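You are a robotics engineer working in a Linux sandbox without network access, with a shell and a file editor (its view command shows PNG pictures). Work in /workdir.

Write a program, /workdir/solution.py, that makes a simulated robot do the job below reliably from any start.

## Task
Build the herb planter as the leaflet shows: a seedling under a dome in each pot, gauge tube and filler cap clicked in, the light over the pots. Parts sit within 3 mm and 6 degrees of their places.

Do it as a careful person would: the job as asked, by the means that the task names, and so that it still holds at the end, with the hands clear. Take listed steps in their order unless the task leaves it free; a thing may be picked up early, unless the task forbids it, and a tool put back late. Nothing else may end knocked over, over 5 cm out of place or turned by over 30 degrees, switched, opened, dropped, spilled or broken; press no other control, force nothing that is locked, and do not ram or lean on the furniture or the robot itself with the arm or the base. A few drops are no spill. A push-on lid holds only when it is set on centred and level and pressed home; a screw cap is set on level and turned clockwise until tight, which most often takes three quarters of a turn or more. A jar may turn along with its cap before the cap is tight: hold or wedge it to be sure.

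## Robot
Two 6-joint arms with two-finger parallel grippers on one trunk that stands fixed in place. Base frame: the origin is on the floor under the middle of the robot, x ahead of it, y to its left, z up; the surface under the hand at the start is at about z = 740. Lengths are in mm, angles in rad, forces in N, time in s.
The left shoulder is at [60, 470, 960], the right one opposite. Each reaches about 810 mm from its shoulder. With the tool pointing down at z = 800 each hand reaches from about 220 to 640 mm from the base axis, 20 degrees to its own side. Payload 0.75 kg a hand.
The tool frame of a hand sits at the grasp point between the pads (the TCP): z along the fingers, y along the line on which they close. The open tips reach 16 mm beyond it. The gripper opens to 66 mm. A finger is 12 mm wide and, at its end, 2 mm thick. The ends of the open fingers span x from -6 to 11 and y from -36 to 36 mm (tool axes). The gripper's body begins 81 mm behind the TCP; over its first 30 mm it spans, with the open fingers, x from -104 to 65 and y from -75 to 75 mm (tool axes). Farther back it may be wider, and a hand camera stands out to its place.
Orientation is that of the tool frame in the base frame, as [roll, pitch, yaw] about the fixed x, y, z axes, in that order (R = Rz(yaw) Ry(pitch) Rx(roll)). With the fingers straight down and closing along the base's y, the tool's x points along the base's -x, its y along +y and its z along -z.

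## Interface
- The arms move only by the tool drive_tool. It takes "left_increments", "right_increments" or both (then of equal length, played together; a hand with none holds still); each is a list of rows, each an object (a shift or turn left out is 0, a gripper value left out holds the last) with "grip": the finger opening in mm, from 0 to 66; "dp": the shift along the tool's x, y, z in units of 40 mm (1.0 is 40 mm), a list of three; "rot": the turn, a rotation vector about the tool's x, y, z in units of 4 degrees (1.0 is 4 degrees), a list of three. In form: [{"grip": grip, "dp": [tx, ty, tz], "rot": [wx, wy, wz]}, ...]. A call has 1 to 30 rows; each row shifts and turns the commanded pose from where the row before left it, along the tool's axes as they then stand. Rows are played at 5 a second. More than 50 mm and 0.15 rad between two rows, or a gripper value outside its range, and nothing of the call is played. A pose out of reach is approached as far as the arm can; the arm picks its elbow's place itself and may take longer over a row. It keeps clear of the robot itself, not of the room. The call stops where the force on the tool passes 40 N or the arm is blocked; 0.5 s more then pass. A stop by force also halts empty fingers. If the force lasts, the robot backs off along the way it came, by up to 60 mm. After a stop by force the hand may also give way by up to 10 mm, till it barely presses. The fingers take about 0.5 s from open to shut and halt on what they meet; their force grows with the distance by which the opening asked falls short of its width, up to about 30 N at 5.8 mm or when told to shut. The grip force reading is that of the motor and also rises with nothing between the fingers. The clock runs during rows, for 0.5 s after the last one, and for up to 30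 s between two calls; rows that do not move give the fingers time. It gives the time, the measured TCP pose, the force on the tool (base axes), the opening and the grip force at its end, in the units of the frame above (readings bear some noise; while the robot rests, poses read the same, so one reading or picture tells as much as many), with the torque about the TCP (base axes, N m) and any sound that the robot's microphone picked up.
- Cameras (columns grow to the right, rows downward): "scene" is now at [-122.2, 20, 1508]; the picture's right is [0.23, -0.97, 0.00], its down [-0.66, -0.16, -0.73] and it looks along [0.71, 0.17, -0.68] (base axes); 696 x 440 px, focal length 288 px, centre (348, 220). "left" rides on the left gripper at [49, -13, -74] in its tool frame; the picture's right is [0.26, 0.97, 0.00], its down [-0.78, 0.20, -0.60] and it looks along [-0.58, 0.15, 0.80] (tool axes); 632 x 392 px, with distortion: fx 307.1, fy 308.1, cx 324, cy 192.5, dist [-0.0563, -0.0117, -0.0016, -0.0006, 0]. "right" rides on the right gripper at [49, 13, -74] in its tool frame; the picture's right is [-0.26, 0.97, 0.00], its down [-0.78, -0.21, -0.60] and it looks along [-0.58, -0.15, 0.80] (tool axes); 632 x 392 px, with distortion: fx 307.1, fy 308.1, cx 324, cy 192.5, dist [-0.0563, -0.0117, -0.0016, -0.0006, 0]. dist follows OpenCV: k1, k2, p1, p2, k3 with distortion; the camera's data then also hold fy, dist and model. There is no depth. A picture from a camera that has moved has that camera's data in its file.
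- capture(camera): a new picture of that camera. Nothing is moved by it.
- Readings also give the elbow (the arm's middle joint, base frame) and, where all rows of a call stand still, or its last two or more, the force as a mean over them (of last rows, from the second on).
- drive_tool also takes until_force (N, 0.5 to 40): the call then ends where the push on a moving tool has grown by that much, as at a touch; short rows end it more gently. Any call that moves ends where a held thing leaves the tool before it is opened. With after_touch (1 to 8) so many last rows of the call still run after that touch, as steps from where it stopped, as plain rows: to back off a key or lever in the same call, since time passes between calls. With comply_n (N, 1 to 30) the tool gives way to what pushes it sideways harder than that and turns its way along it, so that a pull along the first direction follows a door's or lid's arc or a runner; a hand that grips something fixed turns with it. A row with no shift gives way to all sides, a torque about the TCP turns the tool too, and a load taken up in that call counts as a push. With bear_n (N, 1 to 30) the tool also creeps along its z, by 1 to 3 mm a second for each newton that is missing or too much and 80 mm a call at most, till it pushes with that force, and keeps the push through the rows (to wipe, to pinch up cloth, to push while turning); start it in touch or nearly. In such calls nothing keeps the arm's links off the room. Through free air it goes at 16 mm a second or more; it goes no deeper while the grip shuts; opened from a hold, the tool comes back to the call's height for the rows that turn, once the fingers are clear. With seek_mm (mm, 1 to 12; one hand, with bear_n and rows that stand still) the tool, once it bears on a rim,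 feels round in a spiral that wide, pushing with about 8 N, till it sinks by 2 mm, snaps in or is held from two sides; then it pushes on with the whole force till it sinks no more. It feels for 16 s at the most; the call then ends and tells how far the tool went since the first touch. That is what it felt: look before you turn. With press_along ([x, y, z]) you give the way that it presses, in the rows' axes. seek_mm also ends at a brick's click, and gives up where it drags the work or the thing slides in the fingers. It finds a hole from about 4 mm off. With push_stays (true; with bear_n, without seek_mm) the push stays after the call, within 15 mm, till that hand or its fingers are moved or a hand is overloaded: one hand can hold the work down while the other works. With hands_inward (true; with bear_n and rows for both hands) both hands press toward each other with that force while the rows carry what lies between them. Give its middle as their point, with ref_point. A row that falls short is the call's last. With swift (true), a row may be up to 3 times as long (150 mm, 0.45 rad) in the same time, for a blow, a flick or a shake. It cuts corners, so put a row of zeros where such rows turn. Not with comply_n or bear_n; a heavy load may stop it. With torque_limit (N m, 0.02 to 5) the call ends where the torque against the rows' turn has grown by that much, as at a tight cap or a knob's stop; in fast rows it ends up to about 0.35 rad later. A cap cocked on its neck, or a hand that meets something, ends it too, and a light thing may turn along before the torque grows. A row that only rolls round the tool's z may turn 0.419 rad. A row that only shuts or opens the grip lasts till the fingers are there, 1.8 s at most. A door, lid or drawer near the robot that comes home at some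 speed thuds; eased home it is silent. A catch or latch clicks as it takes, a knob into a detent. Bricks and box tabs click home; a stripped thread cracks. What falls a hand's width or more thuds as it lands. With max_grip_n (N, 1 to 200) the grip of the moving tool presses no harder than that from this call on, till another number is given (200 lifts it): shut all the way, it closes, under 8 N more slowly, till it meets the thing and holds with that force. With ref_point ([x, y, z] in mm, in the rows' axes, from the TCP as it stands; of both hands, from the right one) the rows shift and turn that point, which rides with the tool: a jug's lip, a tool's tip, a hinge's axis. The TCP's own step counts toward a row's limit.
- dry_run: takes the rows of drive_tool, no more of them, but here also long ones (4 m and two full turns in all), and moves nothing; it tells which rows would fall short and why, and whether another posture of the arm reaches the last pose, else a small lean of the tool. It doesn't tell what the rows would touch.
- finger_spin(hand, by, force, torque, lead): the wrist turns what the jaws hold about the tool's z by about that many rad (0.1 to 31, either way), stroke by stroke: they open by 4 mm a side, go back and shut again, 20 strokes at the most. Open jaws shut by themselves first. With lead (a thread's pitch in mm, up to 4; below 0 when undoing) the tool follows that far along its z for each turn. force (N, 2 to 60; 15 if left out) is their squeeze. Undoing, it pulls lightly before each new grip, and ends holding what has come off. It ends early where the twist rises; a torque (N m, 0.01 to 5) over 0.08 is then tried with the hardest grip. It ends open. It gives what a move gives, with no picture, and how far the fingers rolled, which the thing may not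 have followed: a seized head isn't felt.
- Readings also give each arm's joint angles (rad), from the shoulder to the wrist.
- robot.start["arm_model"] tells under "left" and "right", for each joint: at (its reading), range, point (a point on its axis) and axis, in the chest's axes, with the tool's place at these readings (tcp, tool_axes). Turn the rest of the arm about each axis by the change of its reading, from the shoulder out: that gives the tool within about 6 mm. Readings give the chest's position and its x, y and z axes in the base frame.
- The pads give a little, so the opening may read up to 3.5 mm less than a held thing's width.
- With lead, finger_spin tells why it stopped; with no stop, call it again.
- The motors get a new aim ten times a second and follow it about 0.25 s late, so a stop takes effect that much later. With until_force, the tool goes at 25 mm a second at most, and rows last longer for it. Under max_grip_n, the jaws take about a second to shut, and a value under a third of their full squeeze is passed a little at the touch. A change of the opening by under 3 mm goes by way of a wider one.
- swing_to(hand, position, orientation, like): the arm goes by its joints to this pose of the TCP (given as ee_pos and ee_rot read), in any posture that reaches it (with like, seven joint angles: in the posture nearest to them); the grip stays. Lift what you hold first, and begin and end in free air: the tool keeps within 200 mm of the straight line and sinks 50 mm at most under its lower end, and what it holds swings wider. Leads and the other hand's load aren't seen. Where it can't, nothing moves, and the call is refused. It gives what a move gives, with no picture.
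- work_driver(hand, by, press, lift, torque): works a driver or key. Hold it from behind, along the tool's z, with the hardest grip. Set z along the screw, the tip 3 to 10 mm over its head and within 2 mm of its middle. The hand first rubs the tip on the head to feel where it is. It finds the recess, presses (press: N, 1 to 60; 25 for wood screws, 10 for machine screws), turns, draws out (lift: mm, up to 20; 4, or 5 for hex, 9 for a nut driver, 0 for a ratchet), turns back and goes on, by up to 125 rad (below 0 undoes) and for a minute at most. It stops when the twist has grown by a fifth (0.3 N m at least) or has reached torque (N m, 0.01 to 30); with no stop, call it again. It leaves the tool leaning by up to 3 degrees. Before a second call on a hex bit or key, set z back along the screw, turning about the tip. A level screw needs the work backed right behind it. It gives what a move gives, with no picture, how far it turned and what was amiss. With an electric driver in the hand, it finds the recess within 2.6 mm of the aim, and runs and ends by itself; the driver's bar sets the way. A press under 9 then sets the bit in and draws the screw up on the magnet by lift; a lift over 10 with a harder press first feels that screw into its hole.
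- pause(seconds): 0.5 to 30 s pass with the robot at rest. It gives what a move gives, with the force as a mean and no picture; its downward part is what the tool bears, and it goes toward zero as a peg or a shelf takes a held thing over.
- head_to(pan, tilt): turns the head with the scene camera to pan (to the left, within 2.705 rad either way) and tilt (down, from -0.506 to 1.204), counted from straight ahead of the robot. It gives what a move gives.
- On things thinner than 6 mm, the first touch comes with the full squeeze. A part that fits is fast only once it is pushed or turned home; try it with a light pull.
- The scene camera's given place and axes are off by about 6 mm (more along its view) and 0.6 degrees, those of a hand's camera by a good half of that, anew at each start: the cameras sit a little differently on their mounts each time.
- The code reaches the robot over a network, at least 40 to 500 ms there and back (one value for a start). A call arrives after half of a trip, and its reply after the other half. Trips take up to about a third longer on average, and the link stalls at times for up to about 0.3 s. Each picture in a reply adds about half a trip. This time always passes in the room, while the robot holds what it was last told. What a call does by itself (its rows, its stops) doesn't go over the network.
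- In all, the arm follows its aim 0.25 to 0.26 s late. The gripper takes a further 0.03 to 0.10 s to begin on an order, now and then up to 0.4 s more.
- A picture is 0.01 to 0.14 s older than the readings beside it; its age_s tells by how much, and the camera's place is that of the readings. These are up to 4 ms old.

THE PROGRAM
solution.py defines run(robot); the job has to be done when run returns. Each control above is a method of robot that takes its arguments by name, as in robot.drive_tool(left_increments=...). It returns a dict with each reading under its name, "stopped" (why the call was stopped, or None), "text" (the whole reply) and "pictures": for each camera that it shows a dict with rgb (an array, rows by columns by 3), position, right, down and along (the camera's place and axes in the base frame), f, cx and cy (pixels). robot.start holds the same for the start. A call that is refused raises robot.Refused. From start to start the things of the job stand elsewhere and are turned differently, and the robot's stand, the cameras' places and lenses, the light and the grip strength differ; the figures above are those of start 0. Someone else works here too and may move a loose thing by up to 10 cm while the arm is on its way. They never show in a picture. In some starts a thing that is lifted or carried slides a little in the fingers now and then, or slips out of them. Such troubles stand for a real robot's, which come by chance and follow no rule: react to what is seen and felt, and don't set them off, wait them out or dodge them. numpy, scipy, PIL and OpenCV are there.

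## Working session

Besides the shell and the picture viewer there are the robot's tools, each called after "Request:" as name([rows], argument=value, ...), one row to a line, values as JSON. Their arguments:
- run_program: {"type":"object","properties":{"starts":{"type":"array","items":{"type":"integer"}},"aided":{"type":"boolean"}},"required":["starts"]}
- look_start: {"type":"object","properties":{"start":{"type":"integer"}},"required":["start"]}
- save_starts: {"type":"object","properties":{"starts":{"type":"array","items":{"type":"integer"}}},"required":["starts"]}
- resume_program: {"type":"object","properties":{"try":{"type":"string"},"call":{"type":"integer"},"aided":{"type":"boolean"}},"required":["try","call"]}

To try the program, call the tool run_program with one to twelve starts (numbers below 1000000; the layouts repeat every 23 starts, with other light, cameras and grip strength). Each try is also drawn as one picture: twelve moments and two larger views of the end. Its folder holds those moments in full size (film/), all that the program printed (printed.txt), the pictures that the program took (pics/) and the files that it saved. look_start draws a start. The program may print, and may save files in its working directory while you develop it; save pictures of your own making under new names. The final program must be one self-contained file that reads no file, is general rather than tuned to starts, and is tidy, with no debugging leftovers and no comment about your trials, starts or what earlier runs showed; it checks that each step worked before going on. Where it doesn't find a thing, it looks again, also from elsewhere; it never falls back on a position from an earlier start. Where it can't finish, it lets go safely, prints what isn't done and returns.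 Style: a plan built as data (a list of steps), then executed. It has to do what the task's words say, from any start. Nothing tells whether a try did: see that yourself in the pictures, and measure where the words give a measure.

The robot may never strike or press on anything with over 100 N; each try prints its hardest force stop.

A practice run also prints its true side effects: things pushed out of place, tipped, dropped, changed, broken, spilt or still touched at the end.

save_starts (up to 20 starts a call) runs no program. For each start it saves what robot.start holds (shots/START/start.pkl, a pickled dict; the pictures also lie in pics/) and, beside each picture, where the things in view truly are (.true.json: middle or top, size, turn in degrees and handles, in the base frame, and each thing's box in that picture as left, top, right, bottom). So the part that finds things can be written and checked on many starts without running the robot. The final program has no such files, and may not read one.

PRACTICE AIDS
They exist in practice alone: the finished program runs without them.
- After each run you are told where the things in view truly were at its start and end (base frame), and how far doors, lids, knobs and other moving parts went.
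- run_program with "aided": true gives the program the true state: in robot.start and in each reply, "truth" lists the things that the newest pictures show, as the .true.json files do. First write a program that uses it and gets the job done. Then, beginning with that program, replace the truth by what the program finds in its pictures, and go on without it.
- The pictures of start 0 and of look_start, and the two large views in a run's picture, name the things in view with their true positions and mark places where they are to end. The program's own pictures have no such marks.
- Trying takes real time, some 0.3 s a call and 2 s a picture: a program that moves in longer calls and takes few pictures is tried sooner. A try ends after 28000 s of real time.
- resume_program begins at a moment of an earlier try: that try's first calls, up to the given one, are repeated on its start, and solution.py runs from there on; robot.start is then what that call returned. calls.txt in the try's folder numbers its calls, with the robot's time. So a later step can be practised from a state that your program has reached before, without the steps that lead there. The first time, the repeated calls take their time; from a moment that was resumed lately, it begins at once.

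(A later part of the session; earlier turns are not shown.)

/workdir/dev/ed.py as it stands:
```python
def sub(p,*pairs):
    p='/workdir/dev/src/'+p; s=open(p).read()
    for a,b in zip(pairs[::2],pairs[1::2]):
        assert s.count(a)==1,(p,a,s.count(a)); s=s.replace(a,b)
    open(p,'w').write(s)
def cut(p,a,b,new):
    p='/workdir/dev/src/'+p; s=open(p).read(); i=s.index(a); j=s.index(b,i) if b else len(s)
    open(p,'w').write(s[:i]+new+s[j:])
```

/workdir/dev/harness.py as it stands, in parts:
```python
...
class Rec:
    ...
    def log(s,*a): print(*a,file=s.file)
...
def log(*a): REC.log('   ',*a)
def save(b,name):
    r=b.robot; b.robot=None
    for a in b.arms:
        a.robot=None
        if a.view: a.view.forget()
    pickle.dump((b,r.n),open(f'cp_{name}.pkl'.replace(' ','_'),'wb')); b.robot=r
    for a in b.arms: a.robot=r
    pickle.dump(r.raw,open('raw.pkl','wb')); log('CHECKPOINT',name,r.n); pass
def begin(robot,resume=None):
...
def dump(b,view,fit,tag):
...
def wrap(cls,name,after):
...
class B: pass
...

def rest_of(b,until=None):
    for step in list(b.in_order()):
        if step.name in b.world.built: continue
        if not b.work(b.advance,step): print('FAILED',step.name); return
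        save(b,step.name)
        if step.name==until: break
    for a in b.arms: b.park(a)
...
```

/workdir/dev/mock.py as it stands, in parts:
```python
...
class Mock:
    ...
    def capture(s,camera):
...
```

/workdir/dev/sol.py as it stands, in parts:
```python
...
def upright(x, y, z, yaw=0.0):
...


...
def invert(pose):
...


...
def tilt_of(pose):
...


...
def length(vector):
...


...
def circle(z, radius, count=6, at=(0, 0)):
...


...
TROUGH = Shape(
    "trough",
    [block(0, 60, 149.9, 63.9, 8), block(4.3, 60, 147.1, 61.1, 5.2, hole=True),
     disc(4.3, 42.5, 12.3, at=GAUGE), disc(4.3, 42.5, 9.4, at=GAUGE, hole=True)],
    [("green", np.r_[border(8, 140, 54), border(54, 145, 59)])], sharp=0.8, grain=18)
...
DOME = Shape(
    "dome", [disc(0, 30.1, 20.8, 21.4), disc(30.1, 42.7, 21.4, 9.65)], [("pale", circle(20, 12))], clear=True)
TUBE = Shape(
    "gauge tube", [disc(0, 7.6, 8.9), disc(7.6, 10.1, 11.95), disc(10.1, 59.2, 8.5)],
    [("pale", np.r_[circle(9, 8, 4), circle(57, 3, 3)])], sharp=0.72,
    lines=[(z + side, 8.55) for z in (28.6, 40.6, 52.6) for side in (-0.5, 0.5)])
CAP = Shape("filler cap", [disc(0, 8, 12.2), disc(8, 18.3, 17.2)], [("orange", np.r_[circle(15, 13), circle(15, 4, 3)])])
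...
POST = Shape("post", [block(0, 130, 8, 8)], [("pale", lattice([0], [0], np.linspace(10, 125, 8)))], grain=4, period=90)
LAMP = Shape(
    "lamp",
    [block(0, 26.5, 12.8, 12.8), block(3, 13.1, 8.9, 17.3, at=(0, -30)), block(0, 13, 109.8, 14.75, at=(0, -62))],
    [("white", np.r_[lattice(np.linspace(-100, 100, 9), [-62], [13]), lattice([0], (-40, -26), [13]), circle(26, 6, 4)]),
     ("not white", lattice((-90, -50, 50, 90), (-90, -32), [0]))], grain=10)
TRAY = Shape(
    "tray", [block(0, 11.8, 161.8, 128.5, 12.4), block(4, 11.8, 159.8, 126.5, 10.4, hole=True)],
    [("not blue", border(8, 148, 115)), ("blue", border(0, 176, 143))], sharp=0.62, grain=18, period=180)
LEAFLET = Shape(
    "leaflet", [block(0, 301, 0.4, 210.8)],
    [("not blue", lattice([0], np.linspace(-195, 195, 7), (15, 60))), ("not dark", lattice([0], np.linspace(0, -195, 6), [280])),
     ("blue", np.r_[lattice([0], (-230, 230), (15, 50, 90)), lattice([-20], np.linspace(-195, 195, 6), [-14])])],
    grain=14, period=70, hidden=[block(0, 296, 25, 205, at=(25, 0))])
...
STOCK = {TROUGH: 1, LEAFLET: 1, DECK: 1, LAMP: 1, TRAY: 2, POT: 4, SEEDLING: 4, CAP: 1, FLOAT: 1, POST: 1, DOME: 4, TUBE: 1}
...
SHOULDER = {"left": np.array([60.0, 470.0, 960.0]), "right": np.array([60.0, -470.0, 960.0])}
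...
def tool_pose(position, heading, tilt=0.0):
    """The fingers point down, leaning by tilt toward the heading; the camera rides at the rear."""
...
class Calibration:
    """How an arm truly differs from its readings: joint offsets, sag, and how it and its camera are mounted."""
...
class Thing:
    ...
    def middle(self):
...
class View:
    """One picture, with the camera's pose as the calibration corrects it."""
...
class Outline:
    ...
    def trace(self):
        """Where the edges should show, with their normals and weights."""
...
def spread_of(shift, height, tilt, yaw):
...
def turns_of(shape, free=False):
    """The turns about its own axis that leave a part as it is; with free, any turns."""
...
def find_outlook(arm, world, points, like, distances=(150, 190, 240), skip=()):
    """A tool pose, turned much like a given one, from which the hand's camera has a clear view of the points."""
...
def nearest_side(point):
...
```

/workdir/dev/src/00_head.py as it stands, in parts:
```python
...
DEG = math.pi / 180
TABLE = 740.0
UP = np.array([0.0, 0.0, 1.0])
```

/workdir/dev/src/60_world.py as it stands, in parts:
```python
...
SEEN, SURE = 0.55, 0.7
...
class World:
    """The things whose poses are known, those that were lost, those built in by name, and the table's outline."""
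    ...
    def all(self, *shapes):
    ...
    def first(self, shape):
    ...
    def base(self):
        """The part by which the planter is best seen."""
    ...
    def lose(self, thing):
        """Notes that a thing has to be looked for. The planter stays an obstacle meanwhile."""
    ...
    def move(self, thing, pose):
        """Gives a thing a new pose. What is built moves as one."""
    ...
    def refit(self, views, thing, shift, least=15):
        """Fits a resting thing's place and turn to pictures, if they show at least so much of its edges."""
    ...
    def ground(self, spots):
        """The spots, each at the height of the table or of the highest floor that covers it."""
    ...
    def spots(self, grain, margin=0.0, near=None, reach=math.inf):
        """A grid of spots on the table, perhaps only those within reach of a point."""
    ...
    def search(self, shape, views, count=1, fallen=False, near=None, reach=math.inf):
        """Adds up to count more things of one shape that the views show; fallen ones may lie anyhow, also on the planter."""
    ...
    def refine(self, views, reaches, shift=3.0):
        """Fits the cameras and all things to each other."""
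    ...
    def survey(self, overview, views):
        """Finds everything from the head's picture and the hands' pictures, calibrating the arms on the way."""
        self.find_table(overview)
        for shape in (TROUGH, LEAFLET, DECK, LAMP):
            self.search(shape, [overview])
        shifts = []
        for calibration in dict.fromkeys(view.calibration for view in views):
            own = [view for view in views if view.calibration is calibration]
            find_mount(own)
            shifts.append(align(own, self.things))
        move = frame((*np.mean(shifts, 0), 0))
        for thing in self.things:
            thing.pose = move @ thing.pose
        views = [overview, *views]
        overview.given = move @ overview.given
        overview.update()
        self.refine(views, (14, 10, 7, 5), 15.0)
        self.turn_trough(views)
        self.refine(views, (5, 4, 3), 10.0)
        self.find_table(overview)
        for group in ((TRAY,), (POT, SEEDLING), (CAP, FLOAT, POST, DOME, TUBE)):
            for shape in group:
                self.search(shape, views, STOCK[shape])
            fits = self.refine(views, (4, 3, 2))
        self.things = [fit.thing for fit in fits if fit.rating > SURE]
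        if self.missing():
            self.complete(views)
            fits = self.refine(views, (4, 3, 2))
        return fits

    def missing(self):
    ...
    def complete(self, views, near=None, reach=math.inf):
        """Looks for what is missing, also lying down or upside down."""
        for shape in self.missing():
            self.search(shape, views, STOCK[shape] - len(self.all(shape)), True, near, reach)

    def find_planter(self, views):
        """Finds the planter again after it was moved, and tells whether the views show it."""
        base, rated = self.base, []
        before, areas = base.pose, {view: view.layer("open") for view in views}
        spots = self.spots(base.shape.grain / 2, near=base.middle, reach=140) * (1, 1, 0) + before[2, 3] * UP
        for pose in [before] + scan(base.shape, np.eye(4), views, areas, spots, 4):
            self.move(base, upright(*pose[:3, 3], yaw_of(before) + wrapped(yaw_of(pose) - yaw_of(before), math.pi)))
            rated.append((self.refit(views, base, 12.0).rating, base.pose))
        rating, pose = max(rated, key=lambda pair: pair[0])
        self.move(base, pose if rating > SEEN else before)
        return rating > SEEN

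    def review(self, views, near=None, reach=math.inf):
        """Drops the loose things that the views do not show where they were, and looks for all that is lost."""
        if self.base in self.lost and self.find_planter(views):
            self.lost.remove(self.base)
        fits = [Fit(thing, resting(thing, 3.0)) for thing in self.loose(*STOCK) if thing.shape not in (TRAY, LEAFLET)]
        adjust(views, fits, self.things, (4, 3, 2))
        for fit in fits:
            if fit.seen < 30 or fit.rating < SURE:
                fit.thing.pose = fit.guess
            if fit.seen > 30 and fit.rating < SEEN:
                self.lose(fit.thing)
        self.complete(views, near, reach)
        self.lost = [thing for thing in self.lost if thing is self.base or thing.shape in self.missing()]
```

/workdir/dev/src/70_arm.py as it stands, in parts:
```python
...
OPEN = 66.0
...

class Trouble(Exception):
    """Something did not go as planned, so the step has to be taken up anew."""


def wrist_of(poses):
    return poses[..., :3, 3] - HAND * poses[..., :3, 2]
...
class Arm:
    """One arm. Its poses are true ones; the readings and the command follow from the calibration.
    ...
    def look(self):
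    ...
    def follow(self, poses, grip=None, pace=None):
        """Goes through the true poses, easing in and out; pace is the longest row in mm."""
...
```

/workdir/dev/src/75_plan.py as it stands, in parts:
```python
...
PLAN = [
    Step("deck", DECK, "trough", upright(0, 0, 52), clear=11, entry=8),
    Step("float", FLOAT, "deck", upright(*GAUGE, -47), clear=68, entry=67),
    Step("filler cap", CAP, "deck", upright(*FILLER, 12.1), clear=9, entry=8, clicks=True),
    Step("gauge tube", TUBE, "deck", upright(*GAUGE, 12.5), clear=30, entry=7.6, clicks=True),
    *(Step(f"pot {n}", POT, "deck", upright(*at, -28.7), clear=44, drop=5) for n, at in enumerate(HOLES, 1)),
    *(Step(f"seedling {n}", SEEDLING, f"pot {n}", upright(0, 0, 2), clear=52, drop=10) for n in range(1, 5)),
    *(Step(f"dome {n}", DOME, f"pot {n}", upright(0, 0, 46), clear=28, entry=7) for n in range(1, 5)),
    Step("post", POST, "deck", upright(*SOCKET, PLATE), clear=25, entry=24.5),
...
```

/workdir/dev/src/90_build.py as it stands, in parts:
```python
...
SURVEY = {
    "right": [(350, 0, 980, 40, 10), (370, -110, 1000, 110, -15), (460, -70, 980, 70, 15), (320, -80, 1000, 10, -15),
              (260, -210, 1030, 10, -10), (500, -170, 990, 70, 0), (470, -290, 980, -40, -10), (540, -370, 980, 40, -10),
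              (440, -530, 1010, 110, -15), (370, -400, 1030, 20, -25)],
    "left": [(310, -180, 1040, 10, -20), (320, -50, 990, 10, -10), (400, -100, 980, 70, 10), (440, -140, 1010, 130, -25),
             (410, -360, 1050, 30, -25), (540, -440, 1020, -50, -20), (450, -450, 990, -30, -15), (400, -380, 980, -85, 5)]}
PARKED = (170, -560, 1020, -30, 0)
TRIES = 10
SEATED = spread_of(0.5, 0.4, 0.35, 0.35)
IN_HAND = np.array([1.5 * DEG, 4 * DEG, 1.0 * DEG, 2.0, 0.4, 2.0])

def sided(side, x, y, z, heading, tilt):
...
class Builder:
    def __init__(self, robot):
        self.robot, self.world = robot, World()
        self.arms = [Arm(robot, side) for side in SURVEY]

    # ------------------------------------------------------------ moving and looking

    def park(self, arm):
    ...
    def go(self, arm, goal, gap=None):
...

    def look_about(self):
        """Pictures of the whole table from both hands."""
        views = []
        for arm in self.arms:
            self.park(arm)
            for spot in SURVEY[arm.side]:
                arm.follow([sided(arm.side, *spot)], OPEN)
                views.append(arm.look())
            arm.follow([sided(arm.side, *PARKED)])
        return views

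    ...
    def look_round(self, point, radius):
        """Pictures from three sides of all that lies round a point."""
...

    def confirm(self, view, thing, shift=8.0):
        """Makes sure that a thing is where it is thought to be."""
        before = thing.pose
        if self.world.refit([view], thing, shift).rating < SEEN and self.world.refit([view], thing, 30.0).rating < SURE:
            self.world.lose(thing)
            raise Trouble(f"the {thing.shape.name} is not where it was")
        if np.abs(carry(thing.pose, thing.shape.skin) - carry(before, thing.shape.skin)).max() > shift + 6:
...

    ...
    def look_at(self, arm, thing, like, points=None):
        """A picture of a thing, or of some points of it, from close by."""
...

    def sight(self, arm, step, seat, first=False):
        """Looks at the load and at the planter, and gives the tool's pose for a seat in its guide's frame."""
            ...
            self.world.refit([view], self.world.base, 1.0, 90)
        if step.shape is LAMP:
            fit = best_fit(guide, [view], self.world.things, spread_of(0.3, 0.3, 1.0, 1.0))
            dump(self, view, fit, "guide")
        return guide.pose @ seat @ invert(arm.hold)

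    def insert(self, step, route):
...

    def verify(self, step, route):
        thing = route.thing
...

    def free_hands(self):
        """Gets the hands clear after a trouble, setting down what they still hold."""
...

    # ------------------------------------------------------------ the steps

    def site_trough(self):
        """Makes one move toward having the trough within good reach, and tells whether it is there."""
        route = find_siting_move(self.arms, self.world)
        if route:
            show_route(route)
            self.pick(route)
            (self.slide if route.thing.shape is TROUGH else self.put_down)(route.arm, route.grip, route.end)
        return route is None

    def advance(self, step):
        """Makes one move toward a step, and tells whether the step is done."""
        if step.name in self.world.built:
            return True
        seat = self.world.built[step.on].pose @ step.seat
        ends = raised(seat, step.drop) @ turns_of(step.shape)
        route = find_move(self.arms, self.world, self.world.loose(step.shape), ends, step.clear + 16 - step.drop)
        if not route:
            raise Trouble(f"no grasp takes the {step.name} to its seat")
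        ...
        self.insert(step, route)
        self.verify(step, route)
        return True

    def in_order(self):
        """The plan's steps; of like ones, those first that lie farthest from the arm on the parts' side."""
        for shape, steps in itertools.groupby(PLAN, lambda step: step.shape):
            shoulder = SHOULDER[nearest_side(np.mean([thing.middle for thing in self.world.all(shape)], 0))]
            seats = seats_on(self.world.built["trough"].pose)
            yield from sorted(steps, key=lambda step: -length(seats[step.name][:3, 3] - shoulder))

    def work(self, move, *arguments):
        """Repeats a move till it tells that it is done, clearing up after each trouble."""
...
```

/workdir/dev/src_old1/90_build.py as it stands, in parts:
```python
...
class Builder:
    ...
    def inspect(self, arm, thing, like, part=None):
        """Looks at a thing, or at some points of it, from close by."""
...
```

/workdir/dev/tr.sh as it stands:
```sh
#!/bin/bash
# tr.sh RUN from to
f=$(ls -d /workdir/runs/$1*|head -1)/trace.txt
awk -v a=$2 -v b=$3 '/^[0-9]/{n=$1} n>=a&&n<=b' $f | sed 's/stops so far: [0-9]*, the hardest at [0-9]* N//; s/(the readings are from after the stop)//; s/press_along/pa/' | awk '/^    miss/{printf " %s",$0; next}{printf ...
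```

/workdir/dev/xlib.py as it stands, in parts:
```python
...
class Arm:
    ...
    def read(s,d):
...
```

Request:
resume_program(try="029_start0", call=553, aided=true)

```text
start 0: the program ran to its end; ended at 1250 s after 52 calls; force stops 0; side effects: none; picture: runs/030_start0/film.png
truly, at the start (base frame, mm): planter trough middle [522.0, -31.0, 770.0], turned -91.0 degrees; planter deck middle [480.0, 384.0, 763.0], turned 180.0 degrees; seedling pot middle [376.0, -125.0, 766.0], turned -120.0 degrees; basil seedling middle [608.0, -379.0, 780.0], turned -98.0 degrees; seedling dome middle [538.0, -281.0, 765.0], turned -110.0 degrees; seedling pot middle [752.0, -350.0, 766.0], turned -96.0 degrees; basil seedling middle [295.0, -207.0, 776.0], turned -163.0 degrees; seedling dome middle [522.0, -570.0, 761.0], turned 11.0 degrees; seedling pot middle [385.0, 115.0, 766.0], turned 65.0 degrees; basil seedling middle [407.0, -316.0, 780.0], turned 133.0 degrees; seedling dome middle [368.0, -250.0, 765.0], turned -9.0 degrees; seedling pot middle [618.0, -304.0, 770.0], turned 21.0 degrees; basil seedling middle [633.0, -111.0, 776.0], turned -130.0 degrees; seedling dome middle [426.0, -395.0, 765.0], turned -2.0 degrees; level float middle [568.0, -444.0, 788.0], turned -91.0 degrees; light post middle [604.0, 250.0, 809.0], turned -90.0 degrees
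truly, at the end (base frame, mm): planter trough middle [341.0, -12.0, 770.0], turned -89.0 degrees; planter deck middle [341.0, -11.0, 812.0], turned -89.0 degrees; seedling pot middle [318.0, 25.0, 789.0], turned -109.0 degrees; basil seedling middle [316.0, 95.0, 802.0], turned -38.0 degrees; seedling dome middle [317.0, 96.0, 829.0], turned -35.0 degrees; seedling pot middle [320.0, -120.0, 789.0], turned -86.0 degrees; basil seedling middle [318.0, -49.0, 802.0], turned -163.0 degrees; seedling dome middle [317.0, 25.0, 829.0], turned 70.0 degrees; seedling pot middle [316.0, 96.0, 789.0], turned 60.0 degrees; basil seedling middle [318.0, 25.0, 802.0], turned -168.0 degrees; seedling dome middle [319.0, -49.0, 829.0], turned 5.0 degrees; seedling pot middle [319.0, -48.0, 789.0], turned 51.0 degrees; basil seedling middle [320.0, -120.0, 802.0], turned -119.0 degrees; seedling dome middle [320.0, -119.0, 829.0], turned 35.0 degrees; light post middle [379.0, -11.0, 870.0], turned -179.0 degrees; grow light middle [345.0, -11.0, 925.0], turned -89.0 degrees
```

```bash
cd /workdir/dev; ./tr.sh 030 554 620 210
```

```text
554 1142s r 18 [ 173.1 -554.8 1019.2] F [ 2.6 -1.7 1.8] gap 50.5 0.0 
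555 1146s l 20 [576.1 252.4 900.3] F [-2.8 1. 1.9] gap 57.4 0.0 
556 capture left
 refit post step [0. 0. 1.8] [-1.8 -0.9 0. ] doubt [0.1 0.1 0.7] [0.7 0.2 0.6] rating 1.05 seen 114 vs truth [ 0.5 -2.2 0.1]
557 1148s l 6 [601.7 247.9 904.4] F [ 1.4 -1. 2.6] gap 31.5 0.1 
558 1150s l 7 [604.5 249.5 902.1] F [ 1.5 -1.1 3.3] gap 31.5 0.0 miss [ 0.9 1.8 -1.4] [-0.1 -0.1 0. ]
559 capture left
 refit post step [ 0. 0. -0.4] [ 0.1 -0.1 0. ] doubt [0.1 0.1 0.6] [0.5 0.2 0.6] rating 1.05 seen 91 vs truth [ 0.6 -2.3 0.1]
560 1153s l 7 [603.5 247.7 895.1] F [-2.7 3. 1.4] gap 31.5 0.1 miss [-0.2 0.1 -1.4] [0.1 0.3 0.2]
561 1156s l 10 [604.6 247.4 849.4] F [-1. 1.4 1.6] gap 31.5 0.0 miss [0.9 0.4 1. ] [-0.2 -0.2 -0. ]
562 1157s l 3 [603.9 247.6 848.7] F [-7.4 3.3 1.7] gap 14.8 30.2 
563 1159s l 9 [606.8 249.3 869.1] F [ 1.3 -0.9 -4.5] gap 14.8 30.3 
564 1165s l 22 [381.3 -8.3 935.5] F [ 7.2 -10.6 1.1] gap 14.8 29.8 
565 capture left
 load post step [ 0.1 -0.7 0.2] [ 1.3 -0. -0.7] doubt [0.2 0.3 0.5] [0.4 0.1 0.5] rating 1.06 seen 86 vs truth [ 1.2 -0.5 0.8]
 refit deck step [0. 0. 0.3] [-0.2 1.5 0. ] doubt [0.1 0.1 0.2] [0.1 0.3 0.6] rating 0.98 seen 77 vs truth [0.2 0.2 4. ]
566 1168s l 6 [381.9 -8.2 936.3] F [ 4.7 -6.4 2.3] gap 14.8 30.3 
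567 1170s l 8 [381.7 -10.1 946.6] F [ 3. -3.8 2.1] gap 14.8 30.5 miss [2.3 0.8 3.5] [-0.3 -0.6 0.2]
568 capture left
 load post step [ 0.1 -0.7 0.1] [ 1.4 -0. -0.8] doubt [0.2 0.3 0.6] [0.4 0.1 0.5] rating 1.00 seen 85 vs truth [ 0.8 -0.2 0.5]
 refit deck step [0. 0. 0.] [0. 0. 0.] doubt [0.1 0.1 0.2] [0.2 0.3 0.5] rating 0.95 seen 75 vs truth [0.2 0.2 4. ]
569 1172s l 6 [380.6 -11.6 941.5] F [ 0. -0.1 0.8] gap 14.8 30.3 miss [ 0.5 -0.5 4.5] [-0.2 -0.2 0.1]
570 1174s l 7 [379.7 -11.8 936.9] F [ 2.5 -1.5 2.4] gap 14.8 29.6 miss [-1.1 -0.8 -0.5] [-0.3 0.2 -0.1]
571 1176s l 7 [379.5 -12.7 937.4] F [ 0.6 -1.8 1.9] gap 14.8 29.8 miss [-0.4 -0.9 0.4] [ 0. -0.1 -0.2]
572 1178s l 7 [380. -12.3 936.5] F [0.7 0.8 1.9] gap 14.8 30.4 miss [ 0.1 0. -0.7] [ 0.2 -0.1 0. ]
573 1184s l 23 {'bear_n': 3.0, 'pa': [0.22, -0.05, 0.97]} [379.7 -13.5 907.6] F [-0.9 1.1 4.2] gap 14.8 30.2 
 touched [-0.1 -1.9 -0.4]
574 1185s l 4 [379.2 -12.4 907.7] F [-5.2 7.1 -4. ] gap 14.8 29.8 
 rested [-1. -0.3 -0.3]
575 1186s l 3 [379.1 -12.4 907.6] F [-0.9 1.3 0.1] gap 23.9 0.0 
576 1190s l 13 [378.5 -17.6 961.1] F [ 0.1 0.1 -2.7] gap 23.9 0.1 
577 1190s l 0 {'position': [378.5, -17.6, 976.1], 'orientation': [3.11, 0.24, 1.53]} [377.6 -15.6 967. ] F [-7.1 9.8 -3.4] gap 23.9 0.0 
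578 1192s l 7 [373.2 60.5 962.1] F [ 5.9 -7.2 1.1] gap 23.9 0.0 
579 capture left
 refit deck step [ 0. 0. -0.2] [-0.2 -0.8 0. ] doubt [0.1 0.1 0.2] [0.1 0.5 0.5] rating 0.98 seen 93 vs truth [-0. -1.6 4. ]
 seated post step [ 0.1 0.1 -0. ] [ 0. -0. 0.1] doubt [0.2 0.1 0.3] [0.2 0.3 0.3] rating 0.86 seen 90 vs truth [ 1.1 -2. 1.1]
 free post step [-0.7 0.1 0.1] [-0.2 0. -0.5] doubt [1. 0.2 0.9] [0.4 1.7 1.2] rating 0.95 seen 88 vs truth [ 0.9 -1.1 0.5]
 CHECKPOINT post 579
 route 1.5 lamp True left tilt 16 q [0.53, 0.46, 2.0, -0.33, 0.47, 0.81] [0.93, 0.67, 0.97, 0.17, 1.28, -0.66]
580 1198s l 17 [425.4 282.5 836.8] F [ 0.9 -0.2 2.9] gap 23.9 0.0 
581 capture left
 refit lamp step [ 0. 0. -0.2] [-0.4 -0.4 0. ] doubt [0.1 0.1 0.3] [0.2 0.1 0.5] rating 1.06 seen 157 vs truth [ 0.6 -1.8 1. ]
582 1200s l 7 [437.3 280.2 802.6] F [ 1.4 -0.5 3.3] gap 41.0 0.0 
583 1202s l 7 [438.8 277. 801.3] F [0.7 0.6 2.3] gap 41.0 0.1 miss [ 0.6 -0.7 0.5] [-0.1 -0.3 0.2]
584 capture left
 refit lamp step [ 0. 0. -0.] [-0.5 -0.2 0. ] doubt [0.1 0.1 0.3] [0.2 0.1 0.3] rating 0.93 seen 184 vs truth [ 0.1 -1.9 1. ]
585 1204s l 6 [437.5 277.2 795. ] F [ 0.8 -1.7 2.7] gap 41.0 0.0 miss [-0.2 -0.2 1.3] [-0. 0.2 -0.2]
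586 1206s l 7 [438.9 276.9 775.8] F [ 1.2 -1. 2.8] gap 41.0 0.0 miss [ 1.3 -0.1 -1.2] [-0. -0.1 0.1]
587 1208s l 7 [435.9 277.2 776.3] F [-1.5 1.5 1.5] gap 41.0 0.0 miss [-1.8 0.2 -0.6] [ 0. 0.2 -0.2]
588 1210s l 7 [437.2 276.6 776.8] F [ 0.3 -0.1 2.6] gap 41.0 0.0 miss [ 0. -0.4 -0. ] [ 0.2 -0.1 0. ]
589 1212s l 3 [437.4 276.4 776.6] F [ 1.2 -0.4 6.1] gap 25.5 30.0 
590 1214s l 9 [435.6 276.6 800.3] F [-0.6 0.6 -5.8] gap 25.5 29.5 
591 1221s l 27 [380.7 -8.7 977. ] F [ 3.2 -4.9 1.6] gap 25.5 30.0 
592 capture left
 load lamp step [-0. -0.2 0. ] [ 0. -0. 0.8] doubt [0.3 0.4 0.2] [0.2 0.2 0.3] rating 0.98 seen 131 vs truth [ 1.2 -1.3 0.3]
 refit deck step [0. 0. 0.7] [-0.2 -0.4 0. ] doubt [0.1 0.1 0.6] [0.2 0.6 0.9] rating 0.81 seen 29 vs truth [-0.3 -2. 4. ]
 guide post step [-0.6 0.2 -0.2] [ 0.1 0.1 -0. ] doubt [0.2 0.1 0.6] [0.2 0.3 0.3] rating 1.00 seen 57 vs truth [ 1. -1.1 1. ]
593 1224s l 6 [379.3 -8.2 969.3] F [ 3.8 -5.7 1.4] gap 25.5 30.6 
594 1226s l 8 [382.6 -7. 977.5] F [ 3.9 -5.2 1.2] gap 25.5 30.4 miss [2.1 1.3 0.3] [-0.4 -0.3 0.2]
595 capture left
 load lamp step [-0. 0. 0.1] [-0. -0.1 0.8] doubt [0.3 0.4 0.2] [0.2 0.2 0.4] rating 0.93 seen 132 vs truth [ 0.5 -1.3 0.8]
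 refit deck step [0. 0. 0.] [0. 0. 0.] doubt [0.1 0.1 0.3] [0.3 0.5 0.9] rating 0.89 seen 17 vs truth [-0.3 -2. 4. ]
 guide post step [-0. -0. -0.2] [ 0. 0. -0.] doubt [0.2 0.1 0.6] [0.2 0.3 0.3] rating 1.05 seen 56 vs truth [ 1. -1.1 1. ]
596 1229s l 7 [381.4 -7.2 978. ] F [-2.5 3. -0.2] gap 25.5 29.9 miss [0.9 1.1 7.4] [-0.4 -0.2 0.1]
597 1230s l 6 [380.4 -9.2 970.3] F [ 1.2 -2.4 1.7] gap 25.5 30.1 miss [-0.2 -0.7 -1.1] [ 0.3 -0.1 -0.1]
598 1236s l 22 {'bear_n': 3.0, 'pa': [0.25, -0.05, 0.97]} [380.2 -11. 943.4] F [ 1.9 -1.6 8.1] gap 25.5 30.1 
 touched [ 0.1 -2.5 0.3]
599 1237s l 4 [379.5 -10. 943.4] F [-1.4 3.8 2. ] gap 25.5 30.4 
 rested [-0.8 -1.4 0.3]
600 1238s l 3 [379.1 -9.4 941.9] F [ 3.4 -4.1 0.7] gap 33.4 0.1 
601 1241s l 8 [378.9 -14.8 971.4] F [-3. 2.9 -4.4] gap 33.4 0.1 
602 1242s l 0 {'position': [378.9, -14.8, 986.4], 'orientation': [3.1, 0.28, 1.53]} [377.2 -12.9 977.4] F [-6.9 9.6 -3.2] gap 33.4 0.1 
603 1244s l 9 [ 379.4 90.1 1053.5] F [ 8.4 -7.3 3.3] gap 33.4 0.0 
604 capture left
 refit deck step [ 0. 0. -0.7] [0.8 1.5 0. ] doubt [0.1 0.1 0.2] [0.2 0.7 0.9] rating 1.01 seen 101 vs truth [ 0.5 -0.5 4. ]
 seated lamp step [-0. 0. -0.2] [-0. -0. 0.] doubt [0.3 0.3 0.2] [0.2 0.3 0.3] rating 0.48 seen 152 vs truth 
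 free lamp step [ 0.3 -4.2 0.3] [-2.4 -0.8 1.5] doubt [0.4 0.6 0.2] [0.3 0.9 1.1] rating 0.98 seen 151 vs truth 
 CHECKPOINT lamp 604
605 1250s l 23 [ 164.3 563.5 1020.9] F [2.9 1.9 1.7] gap 33.4 0.1 
```

View /workdir/runs/030_start0/film.png

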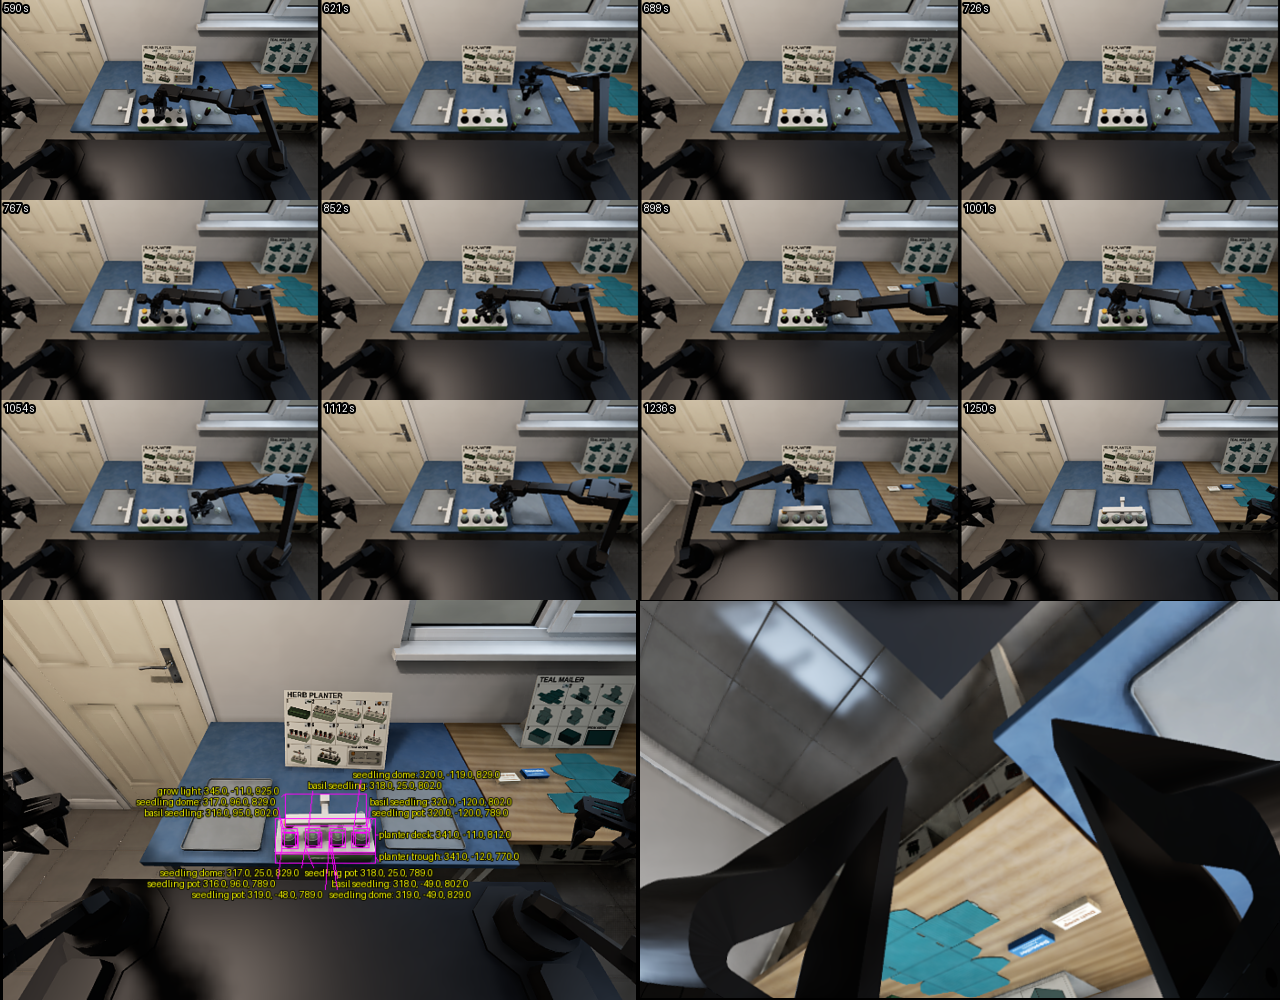

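```bash
cd /workdir/dev
python - <<'E'
from ed import *
sub('75_plan.py','upright(*at, -28.7), clear=44','upright(*at, -29), clear=44','upright(0, 0, 2), clear=52','upright(0, 0, 3), clear=51',
'upright(0, 0, 46), clear=28, entry=7','upright(0, 0, 45), clear=30, entry=8')
sub('60_world.py','''            self.search(shape, [overview])
''','''            self.search(shape, [overview])
        if not self.all(TROUGH):
            raise Trouble("the trough is not to be seen")
''','''        self.things = [fit.thing for fit in fits if fit.rating > SURE]
        if self.missing():
            self.complete(views)
            fits = self.refine(views, (4, 3, 2))
        return fits
''','''        self.things = [fit.thing for fit in fits if fit.rating > SURE or fit.thing.shape is TROUGH]
        if self.missing():
            self.complete(views)
            self.refine(views, (4, 3, 2))
        self.built["trough"] = self.first(TROUGH)
        self.lost = [Thing(shape, self.base.pose) for shape in self.missing() if shape not in (TRAY, LEAFLET)]
''','''        for shape in self.missing():
            self.search(shape, views, STOCK[shape] - len(self.all(shape)), True, near, reach)
''','''        for shape in self.missing():
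            self.search(shape, views, STOCK[shape] - len(self.all(shape)), True, near, reach)

    def find_seated(self, views):
        """Counts a lost part as built in if it has fallen into its seat."""
        for step in PLAN:
            if step.name not in self.built and step.on in self.built and step.shape in self.missing() and not step.clicks:
                thing = Thing(step.shape, self.built[step.on].pose @ step.seat)
                rating, sits = self.fit_seated(views, step, thing)
                if rating > SURE and sits:
                    self.things.append(thing)
                    self.built[step.name] = thing

    def fit_seated(self, views, step, thing, looseness=1.0):
        """Fits a part near its seat. Gives the rating, and whether the part sits there for all that the pictures show."""
        seat = thing.pose = min(self.built[step.on].pose @ step.seat @ turns_of(step.shape), key=lambda pose: length(pose - thing.pose))
        fit = best_fit(thing, views, self.things, looseness * spread_of(2, 2.5, 3, 2))
        off = invert(seat) @ thing.pose
        sits = fit.seen < 20 or (fit.rating > SEEN and length(off[:3, 3]) < 3.5 and tilt_of(off) < 6.5 * DEG)
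        if sits:
            thing.pose = seat
        return fit.rating, sits
''','''            self.lost.remove(self.base)
''','''            self.lost = [thing for thing in self.lost if thing is not self.base]
        self.find_seated(views)
''')
sub('70_arm.py','''class Trouble(Exception):
    """Something did not go as planned, so the step has to be taken up anew."""


''','')
sub('00_head.py','UP = np.array([0.0, 0.0, 1.0])\n','''UP = np.array([0.0, 0.0, 1.0])


class Trouble(Exception):
    """Something did not go as planned, so the step has to be taken up anew."""
''')
sub('90_build.py','TRIES = 10\nSEATED = spread_of(0.5, 0.4, 0.35, 0.35)\n','HEAD = [(0.0, 0.85), (0.25, 0.75), (-0.25, 0.75)]\nTRIES = 12\n',
'''        self.arms = [Arm(robot, side) for side in SURVEY]
''','''        self.arms = [Arm(robot, side) for side in SURVEY]
        self.head_poses = itertools.cycle(HEAD)
''')
cut('90_build.py','    def look_about(self):','    def confirm(','''    def look_round(self, point):
        """Pictures from three sides of all that lies round a point."""
        arm, views = next(arm for arm in self.arms if arm.side == nearest_side(point)), []
        out, points = point - SHOULDER[arm.side], circle(point[2], 65, 8, point)
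        for swing in (-80, 0, 80):
            like = tool_pose(point, math.atan2(out[1], out[0]) + swing * DEG)
            self.go(arm, find_outlook(arm, self.world, points, like, (290, 330, 380)), OPEN)
            views.append(arm.look())
        return views

    def find_lost(self):
        """Looks for what is not where it was, close by at first and then all over the table. Tells if all is found."""
        world = self.world
        while world.lost:
            thing = world.lost[0]
            last = world.ground(thing.middle[None])[0]
            for point in [last, *sorted(world.spots(190, 30), key=lambda spot: length(spot - last))]:
                world.review(self.look_round(point + 20 * UP), point, 170)
                if thing not in world.lost:
                    break
            else:
                print(f"The {thing.shape.name} is nowhere to be seen.")
                return False
        return True

''')
sub('90_build.py','''        if step.shape is LAMP:
            fit = best_fit(guide, [view], self.world.things, spread_of(0.3, 0.3, 1.0, 1.0))
            dump(self, view, fit, "guide")
''','''        self.fit_lean([view], guide)
''','''    def sight(self''','''    def fit_lean(self, views, guide):
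        """The post has play in its socket, so what goes on it has to follow its lean."""
        if guide.shape is POST:
            best_fit(guide, views, self.world.things, spread_of(0.3, 0.3, 1.0, 1.0))

    def sight(self''')
cut('90_build.py','    def verify(','    def free_hands','''    def faulty(self, views, parts, looseness=1.0):
        """The steps whose parts the pictures do not show in their seats, each with its part's rating."""
        world, faults = self.world, {}
        world.refit(views, world.base, 3.0)
        for step, thing in parts:
            self.fit_lean(views, world.built[step.on])
            rating, sits = world.fit_seated(views, step, thing, looseness)
            if not sits:
                faults[step.name] = rating
        return faults

    def verify(self, views, parts):
        """Counts the parts as built in, unless closer looks too show them out of their seats."""
        world, faults = self.world, self.faulty(views, parts)
        for step, thing in parts:
            if step.name in faults:
                thing.pose = world.built[step.on].pose @ step.seat
                fault = self.faulty(self.look_round(thing.middle), [(step, thing)], 2.0)
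                if fault:
                    world.built.pop(step.name, None)
                    if fault[step.name] < SURE:
                        world.lose(thing)
                    raise Trouble(f"the {step.name} is not in its seat")
            world.built[step.name] = thing

''')
sub('90_build.py','''    # ------------------------------------------------------------ the steps
''','''    # ------------------------------------------------------------ the steps

    def survey(self):
        """Looks the table over with the head and both hands."""
        self.world, views = World(), []
        for arm in self.arms:
            arm.calibration = Calibration(arm.side, arm.calibration.given_mount)
            arm.follow([sided(arm.side, *PARKED)], OPEN)
        pan, tilt = next(self.head_poses)
        self.robot.head_to(pan=pan, tilt=tilt)
        overview = View(self.robot.capture(camera="scene")["pictures"]["scene"])
        for arm in self.arms:
            for spot in SURVEY[arm.side]:
                arm.follow([sided(arm.side, *spot)])
                views.append(arm.look())
            arm.follow([sided(arm.side, *PARKED)])
        self.world.survey(overview, views)
        return True
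''','        self.verify(step, route)\n','        self.verify([self.look_at(route.arm, route.thing, route.thing.pose @ route.grasp)], [(step, route.thing)])\n')
cut('90_build.py','    def work(self',None,'''    def inspect(self):
        """Looks once more at the outer parts of the finished planter."""
        built = self.world.built
        parts = [(step, built[step.name]) for step in PLAN if step.name in built and step.shape in (CAP, TUBE, DOME, LAMP)]
        self.verify(self.look_round(built["deck"].middle + 30 * UP), parts)
        return True

    def withdraw(self):
        self.free_hands()
        for arm in self.arms:
            self.park(arm)
        return True

    def work(self, move, *arguments):
        """Repeats a move till it tells that it is done, clearing up after each trouble."""
        troubled = False
        for _ in range(TRIES):
            try:
                if troubled:
                    self.free_hands()
                    troubled = False
                if move != self.withdraw and not self.find_lost():
                    break
                if move(*arguments):
                    return True
            except (Trouble, self.robot.Refused) as trouble:
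                print(f"Trying again, since {trouble}.")
                log("TROUBLE", trouble)
                troubled = True
        return False

    def undone(self):
        return [step.name for step in PLAN if step.name not in self.world.built]

    def build(self):
        """Works through the plan, and once more if the last look finds fault with a part."""
        for _ in range(2):
            if not all(self.work(self.advance, step) for step in self.in_order()):
                break
            if self.work(self.inspect) and not self.undone():
                break


def run(robot):
    builder = Builder(robot)
    if builder.work(builder.survey):
        builder.work(builder.site_trough)
        builder.build()
    builder.work(builder.withdraw)
    print("Not done: " + ", ".join(builder.undone()) if builder.undone() else "The planter is built.")
''')
sub('90_build.py','''            shoulder = SHOULDER[nearest_side(np.mean([thing.middle for thing in self.world.all(shape)], 0))]
''','''            shoulder = SHOULDER[nearest_side(np.mean([thing.middle for thing in self.world.all(shape) or [self.world.base]], 0))]
''')
s=open('harness.py').read()
s=s[:s.index('def rest_of')]+'''def _seated(r,w,views,step,thing,*a):
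    log('verdict',step.name,'rating %.2f'%r[0],r[1])
wrap(World,'fit_seated',_seated)
_bf=sol.best_fit
def best_fit(thing,views,scene,spread,anchor=None):
    fit=_bf(thing,views,scene,spread,anchor); who=sys._getframe(1).f_code.co_name
    if who in ('fit_seated','fit_lean'):
        b=B(); b.world=B(); b.world.things=scene; dump(b,views[-1],fit,who)
    return fit
sol.best_fit=best_fit
_work=Builder.work
class Stop(Exception): pass
UNTIL=[None]
def work(b,move,*a):
    name=a[0].name if a else move.__name__
    if name in b.world.built: return True
    r=_work(b,move,*a)
    if r: save(b,name)
    else: log('FAILED',name); print('FAILED',name)
    if name==UNTIL[0]: raise Stop
    return r
Builder.work=work
def finish(b,site=False,until=None):
    UNTIL[0]=until
    try:
        if site: b.work(b.site_trough)
        b.build()
    except Stop: pass
    b.work(b.withdraw); print('undone',b.undone(),'cpu %.0f'%time.process_time())
def whole(robot,until=None):
    b=begin(robot)
    if b.work(b.survey): finish(b,True,until)
def resume(robot,run,name,until=None):
    finish(begin(robot,glob.glob(f'/workdir/runs/{run}*/cp_{name}.pkl')[0]),name=='survey',until)
'''
s=s.replace("    r=b.robot; b.robot=None\n","    r=b.robot; b.robot=None; b.head_poses=None\n")
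open('harness.py','w').write(s)
E
python build.py; python -c "import harness"; cat > ../solution.py <<'E'
import sys; sys.path.insert(0,'/workdir/dev')
from harness import *
def run(robot):
    whole(robot)
E
cat > sm.sh <<'E'
#!/bin/bash
# sm.sh RUN : short summary of each start of a run
for d in /workdir/runs/$1*; do echo "== $(basename $d) $(grep -E '^[0-9]+ [0-9]+s' $d/trace.txt | tail -1 | cut -d' ' -f1,2) $(tail -1 $d/printed.txt | cut -c1-150)"
awk '/^[0-9]/{n=$1} /CHECKPOINT/{last=$2$3; if (t>1) printf "  [%s touches %d]\n", last, t; t=0} /touched/{t++} /TROUBLE|FAILED|reviewed|stopped|False$|heard: [^s]/{print "  " n, "after " last ":", $0}' $d/trace.txt | tr -s ' ' | cut -c1-${2:-220}; done
E
chmod +x sm.sh
```

```text
(no output)
```

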